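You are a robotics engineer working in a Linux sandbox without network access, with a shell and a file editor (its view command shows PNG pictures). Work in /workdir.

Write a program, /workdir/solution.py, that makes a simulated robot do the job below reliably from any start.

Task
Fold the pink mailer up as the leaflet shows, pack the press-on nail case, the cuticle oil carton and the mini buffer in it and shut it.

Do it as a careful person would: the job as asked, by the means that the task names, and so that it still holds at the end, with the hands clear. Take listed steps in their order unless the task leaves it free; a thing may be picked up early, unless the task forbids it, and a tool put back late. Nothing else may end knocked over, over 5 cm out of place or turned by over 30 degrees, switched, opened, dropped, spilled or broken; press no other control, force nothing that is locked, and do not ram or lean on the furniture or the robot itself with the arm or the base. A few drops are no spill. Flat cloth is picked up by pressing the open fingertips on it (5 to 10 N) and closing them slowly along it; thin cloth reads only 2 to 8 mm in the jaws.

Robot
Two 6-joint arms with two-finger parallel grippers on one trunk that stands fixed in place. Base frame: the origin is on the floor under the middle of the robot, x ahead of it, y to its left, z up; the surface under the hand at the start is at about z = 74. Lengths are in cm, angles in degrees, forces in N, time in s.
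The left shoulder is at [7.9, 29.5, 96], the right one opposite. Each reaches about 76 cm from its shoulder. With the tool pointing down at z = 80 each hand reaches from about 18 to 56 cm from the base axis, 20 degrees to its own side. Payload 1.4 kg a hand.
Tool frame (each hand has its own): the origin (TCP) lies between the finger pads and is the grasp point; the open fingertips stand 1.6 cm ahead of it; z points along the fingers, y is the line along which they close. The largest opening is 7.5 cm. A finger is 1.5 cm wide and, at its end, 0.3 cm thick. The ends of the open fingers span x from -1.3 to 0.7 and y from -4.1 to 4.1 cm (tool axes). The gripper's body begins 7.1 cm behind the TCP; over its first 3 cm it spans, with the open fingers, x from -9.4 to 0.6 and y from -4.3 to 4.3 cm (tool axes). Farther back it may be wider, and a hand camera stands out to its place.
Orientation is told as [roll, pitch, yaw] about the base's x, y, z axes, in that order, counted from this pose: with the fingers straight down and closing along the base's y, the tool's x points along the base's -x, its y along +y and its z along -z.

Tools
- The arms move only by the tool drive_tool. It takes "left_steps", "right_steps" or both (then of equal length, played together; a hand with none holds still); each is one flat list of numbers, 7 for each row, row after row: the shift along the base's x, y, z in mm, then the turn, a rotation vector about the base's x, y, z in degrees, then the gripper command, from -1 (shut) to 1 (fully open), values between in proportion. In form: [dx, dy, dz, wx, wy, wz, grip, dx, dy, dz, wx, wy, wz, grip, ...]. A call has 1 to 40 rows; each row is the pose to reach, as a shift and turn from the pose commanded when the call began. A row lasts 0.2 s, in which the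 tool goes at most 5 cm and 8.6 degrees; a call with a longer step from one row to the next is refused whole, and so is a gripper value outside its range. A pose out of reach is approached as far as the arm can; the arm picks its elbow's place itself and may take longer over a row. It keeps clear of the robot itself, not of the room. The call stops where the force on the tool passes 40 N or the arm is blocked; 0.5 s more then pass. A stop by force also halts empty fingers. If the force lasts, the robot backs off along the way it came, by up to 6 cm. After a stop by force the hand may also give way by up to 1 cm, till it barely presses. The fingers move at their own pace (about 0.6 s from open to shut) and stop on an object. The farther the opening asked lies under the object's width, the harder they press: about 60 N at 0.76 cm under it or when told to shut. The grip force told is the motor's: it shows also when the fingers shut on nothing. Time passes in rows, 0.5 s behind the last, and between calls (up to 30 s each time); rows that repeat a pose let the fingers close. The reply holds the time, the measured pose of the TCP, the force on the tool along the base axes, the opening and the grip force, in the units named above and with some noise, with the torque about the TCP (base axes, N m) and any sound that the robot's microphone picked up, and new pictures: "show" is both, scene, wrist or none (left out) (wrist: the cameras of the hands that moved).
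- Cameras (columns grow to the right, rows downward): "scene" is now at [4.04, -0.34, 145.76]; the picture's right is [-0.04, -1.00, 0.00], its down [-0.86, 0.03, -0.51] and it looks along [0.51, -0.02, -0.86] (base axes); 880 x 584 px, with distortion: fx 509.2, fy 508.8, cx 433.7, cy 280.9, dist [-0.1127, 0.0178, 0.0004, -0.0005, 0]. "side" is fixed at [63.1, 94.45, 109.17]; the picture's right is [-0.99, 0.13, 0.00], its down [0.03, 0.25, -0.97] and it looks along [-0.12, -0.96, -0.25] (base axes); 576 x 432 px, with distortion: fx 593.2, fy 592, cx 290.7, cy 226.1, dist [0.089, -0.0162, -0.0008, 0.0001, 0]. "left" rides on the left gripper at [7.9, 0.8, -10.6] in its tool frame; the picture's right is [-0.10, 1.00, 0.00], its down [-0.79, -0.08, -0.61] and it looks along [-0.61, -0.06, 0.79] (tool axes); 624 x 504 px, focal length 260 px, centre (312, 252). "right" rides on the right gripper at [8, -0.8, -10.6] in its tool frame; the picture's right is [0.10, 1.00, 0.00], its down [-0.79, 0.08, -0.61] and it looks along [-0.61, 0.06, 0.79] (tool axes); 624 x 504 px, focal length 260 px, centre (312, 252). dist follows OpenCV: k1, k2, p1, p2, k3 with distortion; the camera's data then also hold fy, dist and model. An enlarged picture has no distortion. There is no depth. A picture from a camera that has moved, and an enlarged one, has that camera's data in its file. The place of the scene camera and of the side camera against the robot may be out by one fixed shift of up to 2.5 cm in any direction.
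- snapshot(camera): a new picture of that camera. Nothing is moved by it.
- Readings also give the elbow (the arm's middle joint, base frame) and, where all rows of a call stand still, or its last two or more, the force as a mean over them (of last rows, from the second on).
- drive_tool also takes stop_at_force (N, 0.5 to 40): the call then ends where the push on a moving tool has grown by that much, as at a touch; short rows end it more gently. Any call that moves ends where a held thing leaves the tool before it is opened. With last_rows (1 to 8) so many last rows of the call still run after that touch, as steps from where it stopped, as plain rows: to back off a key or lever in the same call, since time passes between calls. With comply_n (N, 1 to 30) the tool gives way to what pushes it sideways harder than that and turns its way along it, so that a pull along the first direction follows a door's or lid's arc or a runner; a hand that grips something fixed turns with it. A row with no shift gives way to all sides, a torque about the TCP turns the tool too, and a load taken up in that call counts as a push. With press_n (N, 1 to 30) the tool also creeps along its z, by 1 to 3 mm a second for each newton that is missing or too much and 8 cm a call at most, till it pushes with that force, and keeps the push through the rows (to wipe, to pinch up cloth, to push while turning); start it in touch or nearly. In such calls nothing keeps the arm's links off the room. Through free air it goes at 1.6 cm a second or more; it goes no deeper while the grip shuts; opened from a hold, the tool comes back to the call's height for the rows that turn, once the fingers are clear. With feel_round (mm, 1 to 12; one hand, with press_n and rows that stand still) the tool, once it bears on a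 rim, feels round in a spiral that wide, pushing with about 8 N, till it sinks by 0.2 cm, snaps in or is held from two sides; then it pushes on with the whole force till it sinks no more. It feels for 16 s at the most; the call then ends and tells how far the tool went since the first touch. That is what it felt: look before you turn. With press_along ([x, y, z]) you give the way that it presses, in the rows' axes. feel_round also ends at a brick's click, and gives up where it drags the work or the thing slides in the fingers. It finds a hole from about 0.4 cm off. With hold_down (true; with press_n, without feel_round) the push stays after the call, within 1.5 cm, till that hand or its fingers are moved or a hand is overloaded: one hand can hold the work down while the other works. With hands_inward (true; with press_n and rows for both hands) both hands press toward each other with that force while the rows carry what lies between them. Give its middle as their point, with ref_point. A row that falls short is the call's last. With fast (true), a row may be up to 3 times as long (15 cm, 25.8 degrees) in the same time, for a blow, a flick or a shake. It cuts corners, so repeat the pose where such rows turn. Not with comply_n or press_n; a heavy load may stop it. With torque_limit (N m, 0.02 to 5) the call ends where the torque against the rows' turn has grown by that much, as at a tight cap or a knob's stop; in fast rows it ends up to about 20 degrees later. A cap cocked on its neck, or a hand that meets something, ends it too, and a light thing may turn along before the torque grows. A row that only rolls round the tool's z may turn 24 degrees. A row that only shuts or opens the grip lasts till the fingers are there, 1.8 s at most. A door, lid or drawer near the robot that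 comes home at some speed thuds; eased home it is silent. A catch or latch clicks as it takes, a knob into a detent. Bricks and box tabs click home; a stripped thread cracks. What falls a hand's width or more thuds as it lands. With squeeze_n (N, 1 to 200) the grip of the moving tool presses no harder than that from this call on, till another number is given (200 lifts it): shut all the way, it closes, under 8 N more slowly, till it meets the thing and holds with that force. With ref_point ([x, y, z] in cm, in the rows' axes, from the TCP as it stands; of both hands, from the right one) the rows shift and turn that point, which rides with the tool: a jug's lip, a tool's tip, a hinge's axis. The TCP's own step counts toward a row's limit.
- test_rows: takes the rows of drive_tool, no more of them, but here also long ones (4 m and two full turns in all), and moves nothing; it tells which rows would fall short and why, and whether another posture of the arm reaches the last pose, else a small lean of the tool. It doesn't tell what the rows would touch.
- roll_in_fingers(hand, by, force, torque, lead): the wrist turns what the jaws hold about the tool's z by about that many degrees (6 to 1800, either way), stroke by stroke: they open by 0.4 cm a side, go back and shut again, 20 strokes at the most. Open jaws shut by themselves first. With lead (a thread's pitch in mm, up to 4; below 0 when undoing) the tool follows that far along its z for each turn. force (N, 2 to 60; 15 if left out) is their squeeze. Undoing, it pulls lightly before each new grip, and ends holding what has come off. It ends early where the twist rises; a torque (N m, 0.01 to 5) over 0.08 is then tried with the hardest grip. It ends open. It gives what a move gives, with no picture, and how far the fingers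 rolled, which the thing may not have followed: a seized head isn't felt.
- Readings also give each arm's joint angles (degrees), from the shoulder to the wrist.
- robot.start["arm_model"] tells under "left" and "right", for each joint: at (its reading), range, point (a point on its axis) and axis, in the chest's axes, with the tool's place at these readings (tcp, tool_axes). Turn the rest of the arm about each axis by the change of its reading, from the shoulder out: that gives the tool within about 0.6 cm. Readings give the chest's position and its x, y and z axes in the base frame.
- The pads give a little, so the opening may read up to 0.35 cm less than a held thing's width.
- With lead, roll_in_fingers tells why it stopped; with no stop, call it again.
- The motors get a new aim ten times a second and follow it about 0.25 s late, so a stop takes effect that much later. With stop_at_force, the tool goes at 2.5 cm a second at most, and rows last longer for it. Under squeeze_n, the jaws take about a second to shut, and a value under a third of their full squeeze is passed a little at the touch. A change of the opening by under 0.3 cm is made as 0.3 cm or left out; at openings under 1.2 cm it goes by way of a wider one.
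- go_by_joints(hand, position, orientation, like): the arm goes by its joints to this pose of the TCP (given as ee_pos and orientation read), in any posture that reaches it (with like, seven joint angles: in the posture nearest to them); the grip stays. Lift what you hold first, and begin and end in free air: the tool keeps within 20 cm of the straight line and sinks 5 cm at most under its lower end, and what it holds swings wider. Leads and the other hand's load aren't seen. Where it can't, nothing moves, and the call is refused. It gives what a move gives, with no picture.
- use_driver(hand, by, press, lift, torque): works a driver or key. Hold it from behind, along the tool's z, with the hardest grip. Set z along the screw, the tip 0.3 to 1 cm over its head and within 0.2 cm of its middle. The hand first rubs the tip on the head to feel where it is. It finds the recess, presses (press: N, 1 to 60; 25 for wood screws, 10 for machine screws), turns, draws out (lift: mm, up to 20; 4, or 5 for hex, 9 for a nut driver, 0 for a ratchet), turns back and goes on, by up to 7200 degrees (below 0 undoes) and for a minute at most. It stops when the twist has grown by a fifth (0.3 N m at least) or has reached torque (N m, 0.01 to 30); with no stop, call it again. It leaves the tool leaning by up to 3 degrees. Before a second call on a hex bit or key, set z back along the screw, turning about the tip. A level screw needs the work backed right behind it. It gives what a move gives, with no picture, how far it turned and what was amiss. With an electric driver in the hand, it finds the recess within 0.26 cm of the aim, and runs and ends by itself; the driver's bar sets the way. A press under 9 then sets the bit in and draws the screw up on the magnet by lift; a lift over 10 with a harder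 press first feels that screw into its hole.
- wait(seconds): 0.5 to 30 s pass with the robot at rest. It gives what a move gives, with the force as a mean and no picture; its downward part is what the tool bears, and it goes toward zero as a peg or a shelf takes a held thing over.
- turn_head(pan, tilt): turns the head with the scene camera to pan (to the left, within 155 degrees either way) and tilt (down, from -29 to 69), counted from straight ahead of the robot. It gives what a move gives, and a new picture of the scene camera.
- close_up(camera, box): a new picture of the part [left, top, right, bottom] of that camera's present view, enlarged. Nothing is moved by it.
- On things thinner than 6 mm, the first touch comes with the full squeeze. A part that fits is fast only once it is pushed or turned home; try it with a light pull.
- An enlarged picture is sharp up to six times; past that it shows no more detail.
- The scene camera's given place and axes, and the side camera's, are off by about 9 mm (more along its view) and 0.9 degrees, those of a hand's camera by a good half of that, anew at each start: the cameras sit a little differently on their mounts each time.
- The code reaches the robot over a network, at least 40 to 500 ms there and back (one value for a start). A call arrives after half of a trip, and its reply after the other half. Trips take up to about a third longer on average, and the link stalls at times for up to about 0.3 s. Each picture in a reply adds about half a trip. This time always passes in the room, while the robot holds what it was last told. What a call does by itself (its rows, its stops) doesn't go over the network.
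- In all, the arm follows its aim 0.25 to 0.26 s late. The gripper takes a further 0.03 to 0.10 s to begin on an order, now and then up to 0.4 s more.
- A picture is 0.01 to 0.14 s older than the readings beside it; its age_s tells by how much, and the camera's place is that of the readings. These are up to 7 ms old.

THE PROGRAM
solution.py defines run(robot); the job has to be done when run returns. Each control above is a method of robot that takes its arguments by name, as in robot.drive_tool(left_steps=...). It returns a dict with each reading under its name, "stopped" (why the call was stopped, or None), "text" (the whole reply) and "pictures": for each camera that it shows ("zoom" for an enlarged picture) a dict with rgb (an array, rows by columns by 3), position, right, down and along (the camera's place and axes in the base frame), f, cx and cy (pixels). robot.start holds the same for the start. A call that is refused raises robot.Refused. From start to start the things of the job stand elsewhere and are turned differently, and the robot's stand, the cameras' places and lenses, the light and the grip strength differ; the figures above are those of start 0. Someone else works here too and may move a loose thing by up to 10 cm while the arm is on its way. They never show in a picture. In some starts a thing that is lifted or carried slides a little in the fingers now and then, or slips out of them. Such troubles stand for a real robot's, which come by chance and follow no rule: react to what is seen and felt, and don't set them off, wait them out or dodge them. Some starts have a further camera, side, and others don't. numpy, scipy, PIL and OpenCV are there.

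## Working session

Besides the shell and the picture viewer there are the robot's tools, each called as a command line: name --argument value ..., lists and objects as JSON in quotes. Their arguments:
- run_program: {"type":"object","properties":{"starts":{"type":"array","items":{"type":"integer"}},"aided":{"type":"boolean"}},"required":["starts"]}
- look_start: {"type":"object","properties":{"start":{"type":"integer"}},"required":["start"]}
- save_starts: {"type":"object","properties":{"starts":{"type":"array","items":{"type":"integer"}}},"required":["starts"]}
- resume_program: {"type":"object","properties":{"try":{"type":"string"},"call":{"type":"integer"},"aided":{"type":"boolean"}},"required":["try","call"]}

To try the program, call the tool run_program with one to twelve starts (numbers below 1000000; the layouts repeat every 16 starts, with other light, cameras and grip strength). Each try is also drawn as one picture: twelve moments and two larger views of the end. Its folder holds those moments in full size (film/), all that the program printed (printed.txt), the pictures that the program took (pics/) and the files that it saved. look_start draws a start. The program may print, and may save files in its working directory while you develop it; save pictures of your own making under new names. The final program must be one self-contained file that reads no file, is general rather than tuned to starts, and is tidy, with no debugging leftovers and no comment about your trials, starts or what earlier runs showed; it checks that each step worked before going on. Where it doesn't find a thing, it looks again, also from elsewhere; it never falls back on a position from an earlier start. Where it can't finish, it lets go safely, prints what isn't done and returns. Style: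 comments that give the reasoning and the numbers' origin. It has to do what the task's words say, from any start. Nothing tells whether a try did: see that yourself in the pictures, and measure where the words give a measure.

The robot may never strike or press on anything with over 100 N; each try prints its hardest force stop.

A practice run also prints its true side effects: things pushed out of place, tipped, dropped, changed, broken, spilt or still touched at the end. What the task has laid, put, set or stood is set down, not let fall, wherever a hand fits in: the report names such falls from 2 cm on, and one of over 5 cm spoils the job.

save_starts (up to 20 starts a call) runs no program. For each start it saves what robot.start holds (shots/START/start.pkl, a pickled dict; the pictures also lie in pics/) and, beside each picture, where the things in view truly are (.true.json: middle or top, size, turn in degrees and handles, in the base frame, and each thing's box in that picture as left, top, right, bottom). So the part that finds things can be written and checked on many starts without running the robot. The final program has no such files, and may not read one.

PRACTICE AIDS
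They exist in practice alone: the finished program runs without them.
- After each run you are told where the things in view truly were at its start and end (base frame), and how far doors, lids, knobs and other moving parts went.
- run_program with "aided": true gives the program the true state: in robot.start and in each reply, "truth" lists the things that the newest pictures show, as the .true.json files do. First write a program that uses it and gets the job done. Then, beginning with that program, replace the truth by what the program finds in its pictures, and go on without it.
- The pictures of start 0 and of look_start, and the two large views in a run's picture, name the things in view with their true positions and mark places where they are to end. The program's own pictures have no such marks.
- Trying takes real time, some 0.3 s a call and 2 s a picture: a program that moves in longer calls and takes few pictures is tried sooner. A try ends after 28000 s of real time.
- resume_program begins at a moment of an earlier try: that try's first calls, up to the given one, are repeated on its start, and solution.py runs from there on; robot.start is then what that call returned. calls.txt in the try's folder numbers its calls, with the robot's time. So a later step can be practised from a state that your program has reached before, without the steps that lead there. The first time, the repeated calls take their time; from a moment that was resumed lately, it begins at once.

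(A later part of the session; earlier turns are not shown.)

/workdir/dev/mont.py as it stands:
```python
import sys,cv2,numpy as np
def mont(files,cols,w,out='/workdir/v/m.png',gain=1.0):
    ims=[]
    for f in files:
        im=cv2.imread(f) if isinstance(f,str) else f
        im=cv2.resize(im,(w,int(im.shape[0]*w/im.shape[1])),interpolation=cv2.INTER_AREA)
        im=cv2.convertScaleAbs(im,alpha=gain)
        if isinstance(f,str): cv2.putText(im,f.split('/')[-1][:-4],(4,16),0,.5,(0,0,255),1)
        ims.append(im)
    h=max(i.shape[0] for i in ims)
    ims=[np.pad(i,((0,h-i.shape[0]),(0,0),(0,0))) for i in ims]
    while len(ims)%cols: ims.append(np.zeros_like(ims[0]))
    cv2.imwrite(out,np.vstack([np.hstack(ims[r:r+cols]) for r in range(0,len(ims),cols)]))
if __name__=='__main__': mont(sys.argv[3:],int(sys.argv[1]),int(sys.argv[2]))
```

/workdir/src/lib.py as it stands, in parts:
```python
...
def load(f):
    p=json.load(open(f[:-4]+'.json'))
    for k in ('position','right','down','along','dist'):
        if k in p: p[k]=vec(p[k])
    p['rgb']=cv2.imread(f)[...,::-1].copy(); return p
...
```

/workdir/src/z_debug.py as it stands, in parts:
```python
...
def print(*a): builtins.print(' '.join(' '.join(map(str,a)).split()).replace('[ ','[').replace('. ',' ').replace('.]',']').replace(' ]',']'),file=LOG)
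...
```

```bash
cd /workdir/runs; python3 /workdir/dev/mont.py 4 470 125_start28/fit0659.jpg 125_start31/fit0725.jpg 125_start27/fit0675.jpg 125_start18/fit0528.jpg; grep -E "^(657 PLAN|659 look)" 125_start28/log.txt; grep -E "^(723 PLAN|725 look)" 125_start31/log.txt; grep -E "^(673 PLAN|675 look)" 125_start27/log.txt; grep -E "^(526 PLAN|528 look)" 125_start18/log.txt; grep -E "^(649 PLAN|651 look)" 125_start25/log.txt; cd ../src; W=190 ./tt 125_start27 674 683
```

```text
657 PLAN tuck_in 2.5 r [0 23.6] z[-0.5 0.1 -0.9] x[0.9 0.1 -0.5] | l [-4 -8.6] z[-0.3 0.1 -1] x[1 0 -0.3]
659 look r by0.1 [-0.2 -0.9 0][-1 -1 1] lid~-58/-64 tuck~68/65 wingL~69/86 d[-0.1 -0.8]1 {lid=-64 tuck=65 TILT 3}
723 PLAN tuck_in 1.8 r [0 23.6] z[-0.5 0.1 -0.9] x[0.9 0.1 -0.5] | l [-4 -8.6] z[-0.3 0.1 -1] x[1 0 -0.3]
725 look r by0.3 [-0.5 -0.4 -0.4][-2 -2 1] lid~-56/-62 tuck~62/63 topR~90/81 innerR~90/98 wingL~66/84 d[-0.1 -0.1]2 {lid=-62 tuck=63 TILT 4}
673 PLAN tuck_in 1.3 r [-2 23.6] z[-0.7 0.1 -0.7] x[0.7 0.1 -0.7] | l [-4 -8.6] z[-0.3 0.1 -1] x[1 0 -0.3]
675 look r by0.1 [-0.1 0.2 0.1][-1 -1 1] lid~-61/-66 tuck~66/66 wingL~97/89 topL~90/81 innerL~90/98 d[0.2 0.2]0 {lid=-66 tuck=66 TILT 2}
526 PLAN tuck_in 2.5 r [0 23.6] z[-0.5 0.1 -0.9] x[0.9 0.1 -0.5] | l [-4 -8.6] z[-0.3 0.1 -1] x[1 0 -0.3]
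528 look r by0.3 [0 0.5 -0.2][0 4 -1] lid~-54/-56 tuck~70/71 topR~90/80 innerR~90/99 topL~90/82 innerL~90/97 d[0.1 0.5]1 {TILT 2}
649 PLAN tuck_in 2.5 r [0 23.6] z[-0.5 0.1 -0.9] x[0.9 0.1 -0.5] | l [-4 -8.6] z[-0.3 0.1 -1] x[1 0 -0.3]
651 look r by0.3 [0.3 0.5 -0.2][-3 -2 4] lid~-53/-55 tuck~71/70 topL~90/82 innerL~90/98 d[0.2 0.1]1 {TILT 1}
674 r [-2 18.8 15.9] lag[0 0.1 0.1] F[-1 -1 3] o5.02
676 r [-1.8 17.6 13.1] lag[-0.2 -0.1 0.5] F[0 2 3] o5.02
677 r [-2.1 17.7 13.6] lag[-0.1 -0.2 0.5] F[-4 2 -5] o5.02
678 r [-1.5 16.1 12.3] lag[-0.5 0.2 0.5] p[-0 -2 -1] F[-0 3 5] o5.02
679 r [-1.2 13.7 11.2] lag[-0.8 0.8 0.9] p[-1 -4 -3] F[0 1 3] o4.7
680 r [-1.7 11.9 11.5] lag[-0.3 0.4 0] p[-1 -3 0] F[-0 2 3] o3.39
682 r [-1.5 5.4 14.1] lag[-0.5 1 0.5] p[-0 -3 -3] F[5 2 0] o3.39
683 l [-3.5 -6.2 2.6] lag[-0.2 0.2 0] F[3 -3 1] o3.02
```

View /workdir/v/m.png

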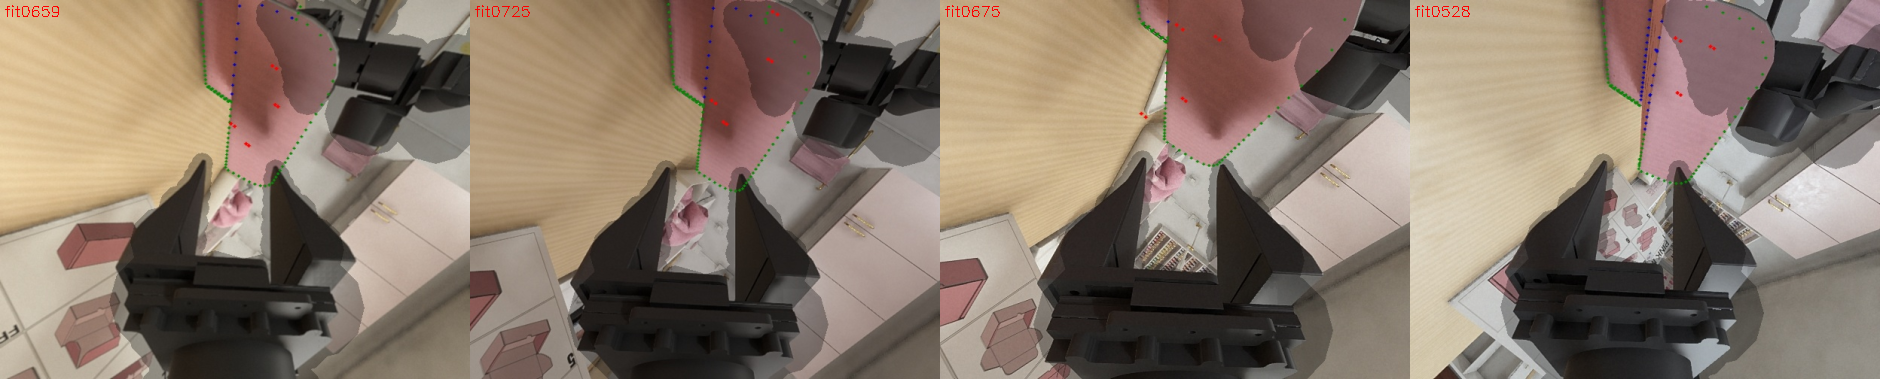

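```bash
cd /workdir/src; cat trm.py | head -12; ./lg 125_start31 0 120 | grep -v "grip" | cut -c1-150; ./lg 125_start31 370 420 | grep -v "grip" | cut -c1-190;  ./lg 125_start26 0 40 | cut -c1-150; python3 - <<'E'
import pickle,glob
last={}
for f in sorted(glob.glob('/workdir/runs/125_start31/view*.pkl')):
    T=pickle.load(open(f,'rb'))['T']
    for n,t in T.items():
        if 'tray' in n:
            c=(round(t['centre'][0]),round(t['centre'][1]),round(t['yaw']/5)*5)
            if last.get(n)!=c: print(f[-10:],n,c); last[n]=c
E
```

```text
import pickle,glob,sys,numpy as np
for run in sys.argv[1:]:
    last=None; o=''
    for f in sorted(glob.glob(f'/workdir/runs/{run}/view*.pkl')):
        T=pickle.load(open(f,'rb'))['T']; now={n:np.r_[t['centre'][:2],t['yaw']] for n,t in T.items() if 'centre' in t and 'yaw' in t and not n.startswith(('pink','press','cuticle','mini'))}
        if last:
            for n in now:
                if n in last and np.linalg.norm((now[n]-last[n])[:2])>.5: o+=f' [{f[-9:-4]} {n} {last[n].round()}->{(now[n]-last[n]).round(1)}]'; last[n]=now[n]
                last.setdefault(n,now[n])
        else: last=now
    print(run,o)
== 0 find the mailer 0s
3 stock {x=35.7 y=-16.5 yaw=-160}
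== 3 bend the wings 10s
3 SLIDE [35.2 -19.8 -159.8] [25 -15 -180] [-5 -3] 7.5
5 look r 3.0 
13 stock {x=27.5 y=-13.4 yaw=-165}
13 SLIDE [27.6 -13.8 -165.4] [25 -15 -180] [-5 9] 7.5
23 stock {x=23.1 y=-16.1 yaw=180}
23 PLAN flip_up 0.3 r| l
>> 28 left the arm would meet the robot's body; short by 0.3 cm and 0.0 degrees)
Trying to bend the wings: the left hand fell short: the arm would meet the robot's body.
38 stock wingR~0/0 wingL~0/0 
== 38 bend the wings 235s
38 SLIDE [22.7 -16.6 -180.1] [34 -9 -200] [-5 9] 7.5
48 stock {x=31.7 y=-9.0 yaw=176}
48 SLIDE [31.5 -9.7 -184.5] [34 -9 -200] [-5 -3] 7.5
58 stock {yaw=169}
58 SLIDE [31.9 -9.2 -191] [34 -9 -200] [-5 -3] 7.5
68 stock {yaw=165}
68 PLAN flip_up 2.3 r| l
86 measure r 0.1 wingL~21/20 {wingL=20 x=32.4}
86 PLAN sweep_over 2.1 r| l
96 look r 0.2 wingL~21/20 
101-110 follow wingL 168/169 [-2 1.8 3.7] {wingL=169}
115 measure r 0.2 wingL~91/87 {wingL=87}
== 115 bend the wings 545s
118 SLIDE [32.5 -9.3 -197.5] [34 -15 -140] [-10.6 18.5] wingL
120 look r 0.5 wingL~88/87 
374 measure r 0.3 back~49/48 bearR~90/90 {bearR=90}
== 374 turn the ears in 1505s
374 PLAN swing_in 1.9 l| r
380 look r 0.0 front~86/88 back~49/62 lid~-65/-56 d[-3.4 -4.7]12 {front=88 back=62 lid=-56 fearL=-17 x=42.0 y=-11.1 yaw=-92 TILT 20}
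Trying to turn the ears in: the right hand does not see the mailer where it was.
While getting clear: the mailer does not look as it should.
392 stock front~65/88 back~48/62 lid~-63/-56 fearL~-9/-17 {TILT 20}
== 392 turn the ears in 1564s
392 PLAN swing_in 2.5 l| r
394 look r 0.0 front~65/88 back~48/62 lid~-63/-56 fearL~-9/-17 {TILT 20}
Trying to turn the ears in: the right hand does not see the mailer where it was.
While getting clear: the mailer does not look as it should.
405 stock front~65/88 back~46/62 fearL~0/-17 {TILT 20}
== 405 turn the ears in 1599s
405 PLAN swing_in 2.5 l| r
407 look r 0.0 front~65/87 back~46/61 fearL~0/-17 {y=-10.2}
Trying to turn the ears in: the right hand does not see the mailer where it was.
416 stock back~64/61 fearL~-16/-17 
== 416 turn the ears in 1631s
416 PLAN swing_in 2.0 l| r
418 look r 0.5 front~87/87 
== 0 find the mailer 0s
3 stock {x=25.9 y=-19.2 yaw=-151}
== 3 bend the wings 8s
3 SLIDE [25.1 -20.1 -150] [31 -18 -140] [-5 3] 7.5
13 stock {x=32.3 y=-15.7}
13 SLIDE [32 -16 -148.2] [31 -18 -140] [-5 9] 7.5
23 stock {yaw=-148}
23 SLIDE [32.6 -16.2 -146.8] [28 -12 -130] [-5 9] 7.5
>> 29 stopped in row 10 (right hand): the force on the tool passed its limit at 40 N (the readings are from after the stop); the commanded pose is now
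Trying to bend the wings: the right hand stopped: stopped in row 10 (right hand): the force on the tool passed its limit at 40 N (the readings are fro
38 stock wingR~0/0 wingL~0/0 {x=28.4 yaw=-142}
== 38 bend the wings 211s
38 SLIDE [28.4 -16 -141.6] [28 -12 -130] [-5 9] 7.5
w0442l.pkl cream order tray (57, 14, -140)
w0596h.pkl cream order tray (57, 17, -140)
```

```bash
cd /workdir/runs/125_start31; ls pics/*scene.png | head -12 | tr '\n' ' '; python3 /workdir/dev/mont.py 4 470 $(ls pics/*scene.png | sed -n '2,9p'); cd /workdir/src; cat f_find.py
```

```text
pics/000_scene.png pics/004_scene.png pics/017_scene.png pics/030_scene.png pics/049_scene.png pics/061_scene.png pics/073_scene.png pics/085_scene.png pics/156_scene.png pics/212_scene.png pics/243_scene.png pics/256_scene.png # ---------------------------------------------------------------- finding things on the table

class Map:
    """A level square seen from above; rows run along x and columns along y."""

    def __init__(self, middle, half, cell):
        self.middle, self.cell, self.n = middle, cell, int(half / cell)

    def points(self):
        k = np.arange(-self.n, self.n + 1) * self.cell
        return self.middle + np.stack(np.broadcast_arrays(k[:, None], k, 0), -1)

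    def of(self, view, image):
        """What an image holds at each cell; 0 where that is out of sight."""
        P, cam = self.points(), view.camera
        px = np.where((unit(P - cam['position']) @ cam['along'])[..., None] > 0.5, project(cam, P), -9)
        return cv2.remap(np.float32(image * (1 - view.blind)), np.float32(px), None, cv2.INTER_LINEAR)

    def cells(self, P):
        return ((P - self.middle) / self.cell + self.n)[..., :2]

    def read(self, image, P):
        return image[tuple(np.moveaxis(np.clip(np.rint(self.cells(P)), 0, 2 * self.n).astype(int), -1, 0))]

    def shadow(self, view, shapes):
        """The cells that convex shapes hide from a camera."""
        eye, mask = view.camera['position'], np.zeros((2 * self.n + 1,) * 2, np.uint8)
        for P in shapes:
            cells = self.cells(eye + (P - eye) * (self.middle[2] - eye[2]) / (P[:, 2:] - eye[2]))
            cv2.fillConvexPoly(mask, cv2.convexHull(np.int32(16 * cells[:, ::-1])), 1, shift=4)
        return mask


def disc(radius):
    return cv2.getStructuringElement(cv2.MORPH_ELLIPSE, (2 * radius + 1,) * 2)


def match(view, votes, thing, radius, yaws, cell):
    """Slide and turn a thing until its shapes cover votes of 1 with votes of -1 around. Gives it and a score up to 1."""
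    middle = np.r_[thing.centre[:2], np.median(np.concatenate(thing.shapes())[:, 2])]
    size = 1.3 * norm(np.concatenate(thing.shapes()) - middle).max() + 6 * cell
    small, large, best = Map(middle, size, cell), Map(middle, size + radius, cell), (-np.inf, thing)
    ground = large.of(view, np.clip(votes, -1, 1))
    if thing.name == CASE:
        # Glare on its glossy lid pales the colours, so they count by how far they stand out from those around.
        ground -= cv2.GaussianBlur(ground, (0, 0), 0.7 / cell)
        ground /= np.sqrt(cv2.GaussianBlur(ground ** 2, (0, 0), 0.7 / cell)) + 0.01
    # Where glare or a finger leaves several places equally good, the nearest wins.
    strayed = 0.03 * (norm(large.points() - middle)[small.n:-small.n, small.n:-small.n] / radius) ** 2
    for yaw in yaws:
        inside = small.shadow(view, thing.moved(thing.centre, yaw).shapes())
        ring = cv2.dilate(inside, disc(3)) - inside
        kernel = cv2.GaussianBlur(np.float32(inside / max(inside.sum(), 1) - ring / max(ring.sum(), 1)) / 2, (0, 0), 0.7)
        _, score, _, at = cv2.minMaxLoc(cv2.matchTemplate(ground, kernel, cv2.TM_CCORR) - strayed)
        if score > best[0]:
            best = score, thing.moved(middle[:2] + (vec(at[::-1]) - large.n + small.n) * cell, yaw)
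    return best[::-1]


def wood_colour(view):
    """Pinkness and yellowness of the table, the most yellow large thing before the robot. Other colours count from these."""
    pink, yellow, seen = (Map(vec(52, 0, TABLE), 33, 1).of(view, image) for image in (view.pink, view.yellow, 1))
    order = np.argsort((2 * pink - yellow)[seen > .99])
    return [np.median(image[seen > .99][order[len(order) // 20:len(order) // 3]]) for image in (pink, yellow)]


TRAY, CASE, CARTON, BUFFER = 'order tray', 'press-on nail case', 'cuticle oil carton', 'mini buffer'
SIZES = {TRAY: vec(16, 21, 1.2), CASE: vec(8.5, 5.2, 1.6), CARTON: vec(11, 1.8, 1.7), BUFFER: vec(7.5, 2.4, 1.6)}
TRAY_FLOOR = 0.4
# The case is as white as the tray, so it is found by the red and yellow nails on its label: middle and half width of each.
NAILS = [(a, b, width) for a, width in ((-3.25, .54), (0, .47), (3.25, .35)) for b in (1.42, -0.64)]


def votes_for(name, pink, yellow):
    """Above 0 where the colour, counted from the table's, is a thing's. Each limit lies half way to the nearest other colour."""
    if name == TRAY:
        return np.minimum(np.maximum(2 * pink - yellow - .2, -pink - .1), 2 * (.17 - pink)) / .1
    if name == CARTON:
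        return np.minimum(-pink - .11, .45 - yellow) / .06
    if name == BUFFER:
        return np.minimum(pink - .2, -yellow - .29) / .07
    return np.minimum(pink - .14, .6 - pink) / .04


class Thing:
    """The tray or one of the goods; centre is the middle of its underside."""

    def __init__(self, name, centre, yaw):
        self.name, self.size, self.centre, self.yaw, self.R = name, SIZES[name], centre, yaw, rot(UP, yaw)

    def moved(self, centre, yaw):
        return Thing(self.name, np.r_[centre, self.centre[len(centre):]], yaw)

    def at(self, shares):
        return self.centre + (vec(shares) * self.size) @ self.R.T

    def corners(self):
        return self.at(list(product((-.5, .5), (-.5, .5), (0, 1))))

    def shapes(self):
        if self.name != CASE:
            return [self.corners()]
        k = np.arange(0, 360, 30)
        return [self.at(np.stack([a + width * cos(k), b + 0.88 * sin(k), self.size[2] + 0 * k], 1) / self.size) for a, b, width in NAILS]

    def underside(self):
        return self.at(list(product(np.linspace(-.5, .5, 7), np.linspace(-.5, .5, 7 if self.name == TRAY else 2), (0,))))

    def gap(self, X):
        return box_gap((X - self.centre) @ self.R, self.size * (-.5, -.5, -9), self.size * (.5, .5, 1))


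def find(view, wood, thing, radius, turn=180):
    """Search for the mailer or a thing near where it is believed to be: first roughly, then closely."""
    votes = view.red / 2 if thing.name == CASE else votes_for(thing.name, view.pink - wood[0], view.yellow - wood[1])
    cell = 0.25 if thing.name in (CASE, CARTON, BUFFER) else 0.8
    thing, _ = match(view, votes, thing, radius, thing.yaw + np.arange(-turn, turn, 6), cell)
    return match(view, votes, thing, 1 + radius / 5, thing.yaw + np.arange(-6, 7), 0.4 * cell)


class Table:
    """The table's edge and its free part. One picture tells no height, so all behind that part counts as 30 cm tall."""

    def __init__(self, view, wood, mailer, tray):
        self.map = Map(vec(55, -5, TABLE), 65, 0.5)
        pink, yellow, light = (self.map.of(view, cv2.GaussianBlur(image, (0, 0), 1.2)) for image in (view.pink, view.yellow, view.light))
        seen, grey = self.map.of(view, 1) > .99, 2 * (pink - wood[0]) - (yellow - wood[1])
        # Glare and shade change the wood's colour gradually; the floor and all that stands on the table begin with a step.
        step = sum(k * cv2.morphologyEx(image, cv2.MORPH_GRADIENT, disc(1)) for k, image in ((1.5, yellow), (1, light)))
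        even = seen & (step < 0.075 + 1.5 * np.median(step[seen & (grey < .06)]))
        n, patches = cv2.connectedComponents(cv2.erode(np.uint8(even), disc(2)))
        wooden = cv2.dilate(np.uint8(np.isin(patches, [k for k in range(1, n) if np.percentile(grey[patches == k], 25) < 0.15])), disc(3))
        work = cv2.dilate(self.map.shadow(view, mailer.shapes() + tray.shapes()), disc(1))
        # An edge of the table is a line that has nearly all the wood on one side and runs along it for 18 cm.
        border, cells = self.outline(wooden | work)[:, 0, ::-1], np.moveaxis(np.indices(seen.shape), 0, -1)
        in_sight = cv2.erode(np.uint8(seen & (work == 0)), disc(4))[tuple(border.T)]
        self.inside = np.full(seen.shape, 30.0)
        for normal in arm_plane(np.arange(0, 360, 0.5))[0][:, :2]:
            offset = np.percentile(border @ normal, 98)
            if in_sight[abs(offset - border @ normal) < 1.5].sum() * self.map.cell > 18:
                self.inside = np.minimum(self.inside, (offset + 1 - cells @ normal) * self.map.cell)
        glare = seen & (grey < np.where(light > np.percentile(light[wooden > 0], 15), 0.32, 0.1)) & (self.inside > 0)
        free = cv2.fillPoly(0 * work, [self.outline(wooden | work | glare)], 1)
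        behind = cv2.morphologyEx((np.maximum.accumulate(free) - free) * seen, cv2.MORPH_OPEN, disc(8))
        self.free = self.map.cell * np.subtract(*(cv2.distanceTransform(m, cv2.DIST_L2, 5).clip(0, 999) for m in (1 - behind, behind)))

    @staticmethod
    def outline(mask):
        mask = cv2.morphologyEx(cv2.morphologyEx(mask, cv2.MORPH_CLOSE, disc(3)), cv2.MORPH_OPEN, disc(3))
        return max(cv2.findContours(mask, cv2.RETR_EXTERNAL, cv2.CHAIN_APPROX_NONE)[0], key=cv2.contourArea)

    def gap(self, X):
        """Beyond the edge a finger would find nothing to stand on, so that is out of bounds too."""
        height = X[..., 2] - TABLE
        return np.minimum(np.maximum(self.map.read(self.free, X), height - 30), np.maximum(self.map.read(self.inside, X), 3 * height - 2))
```

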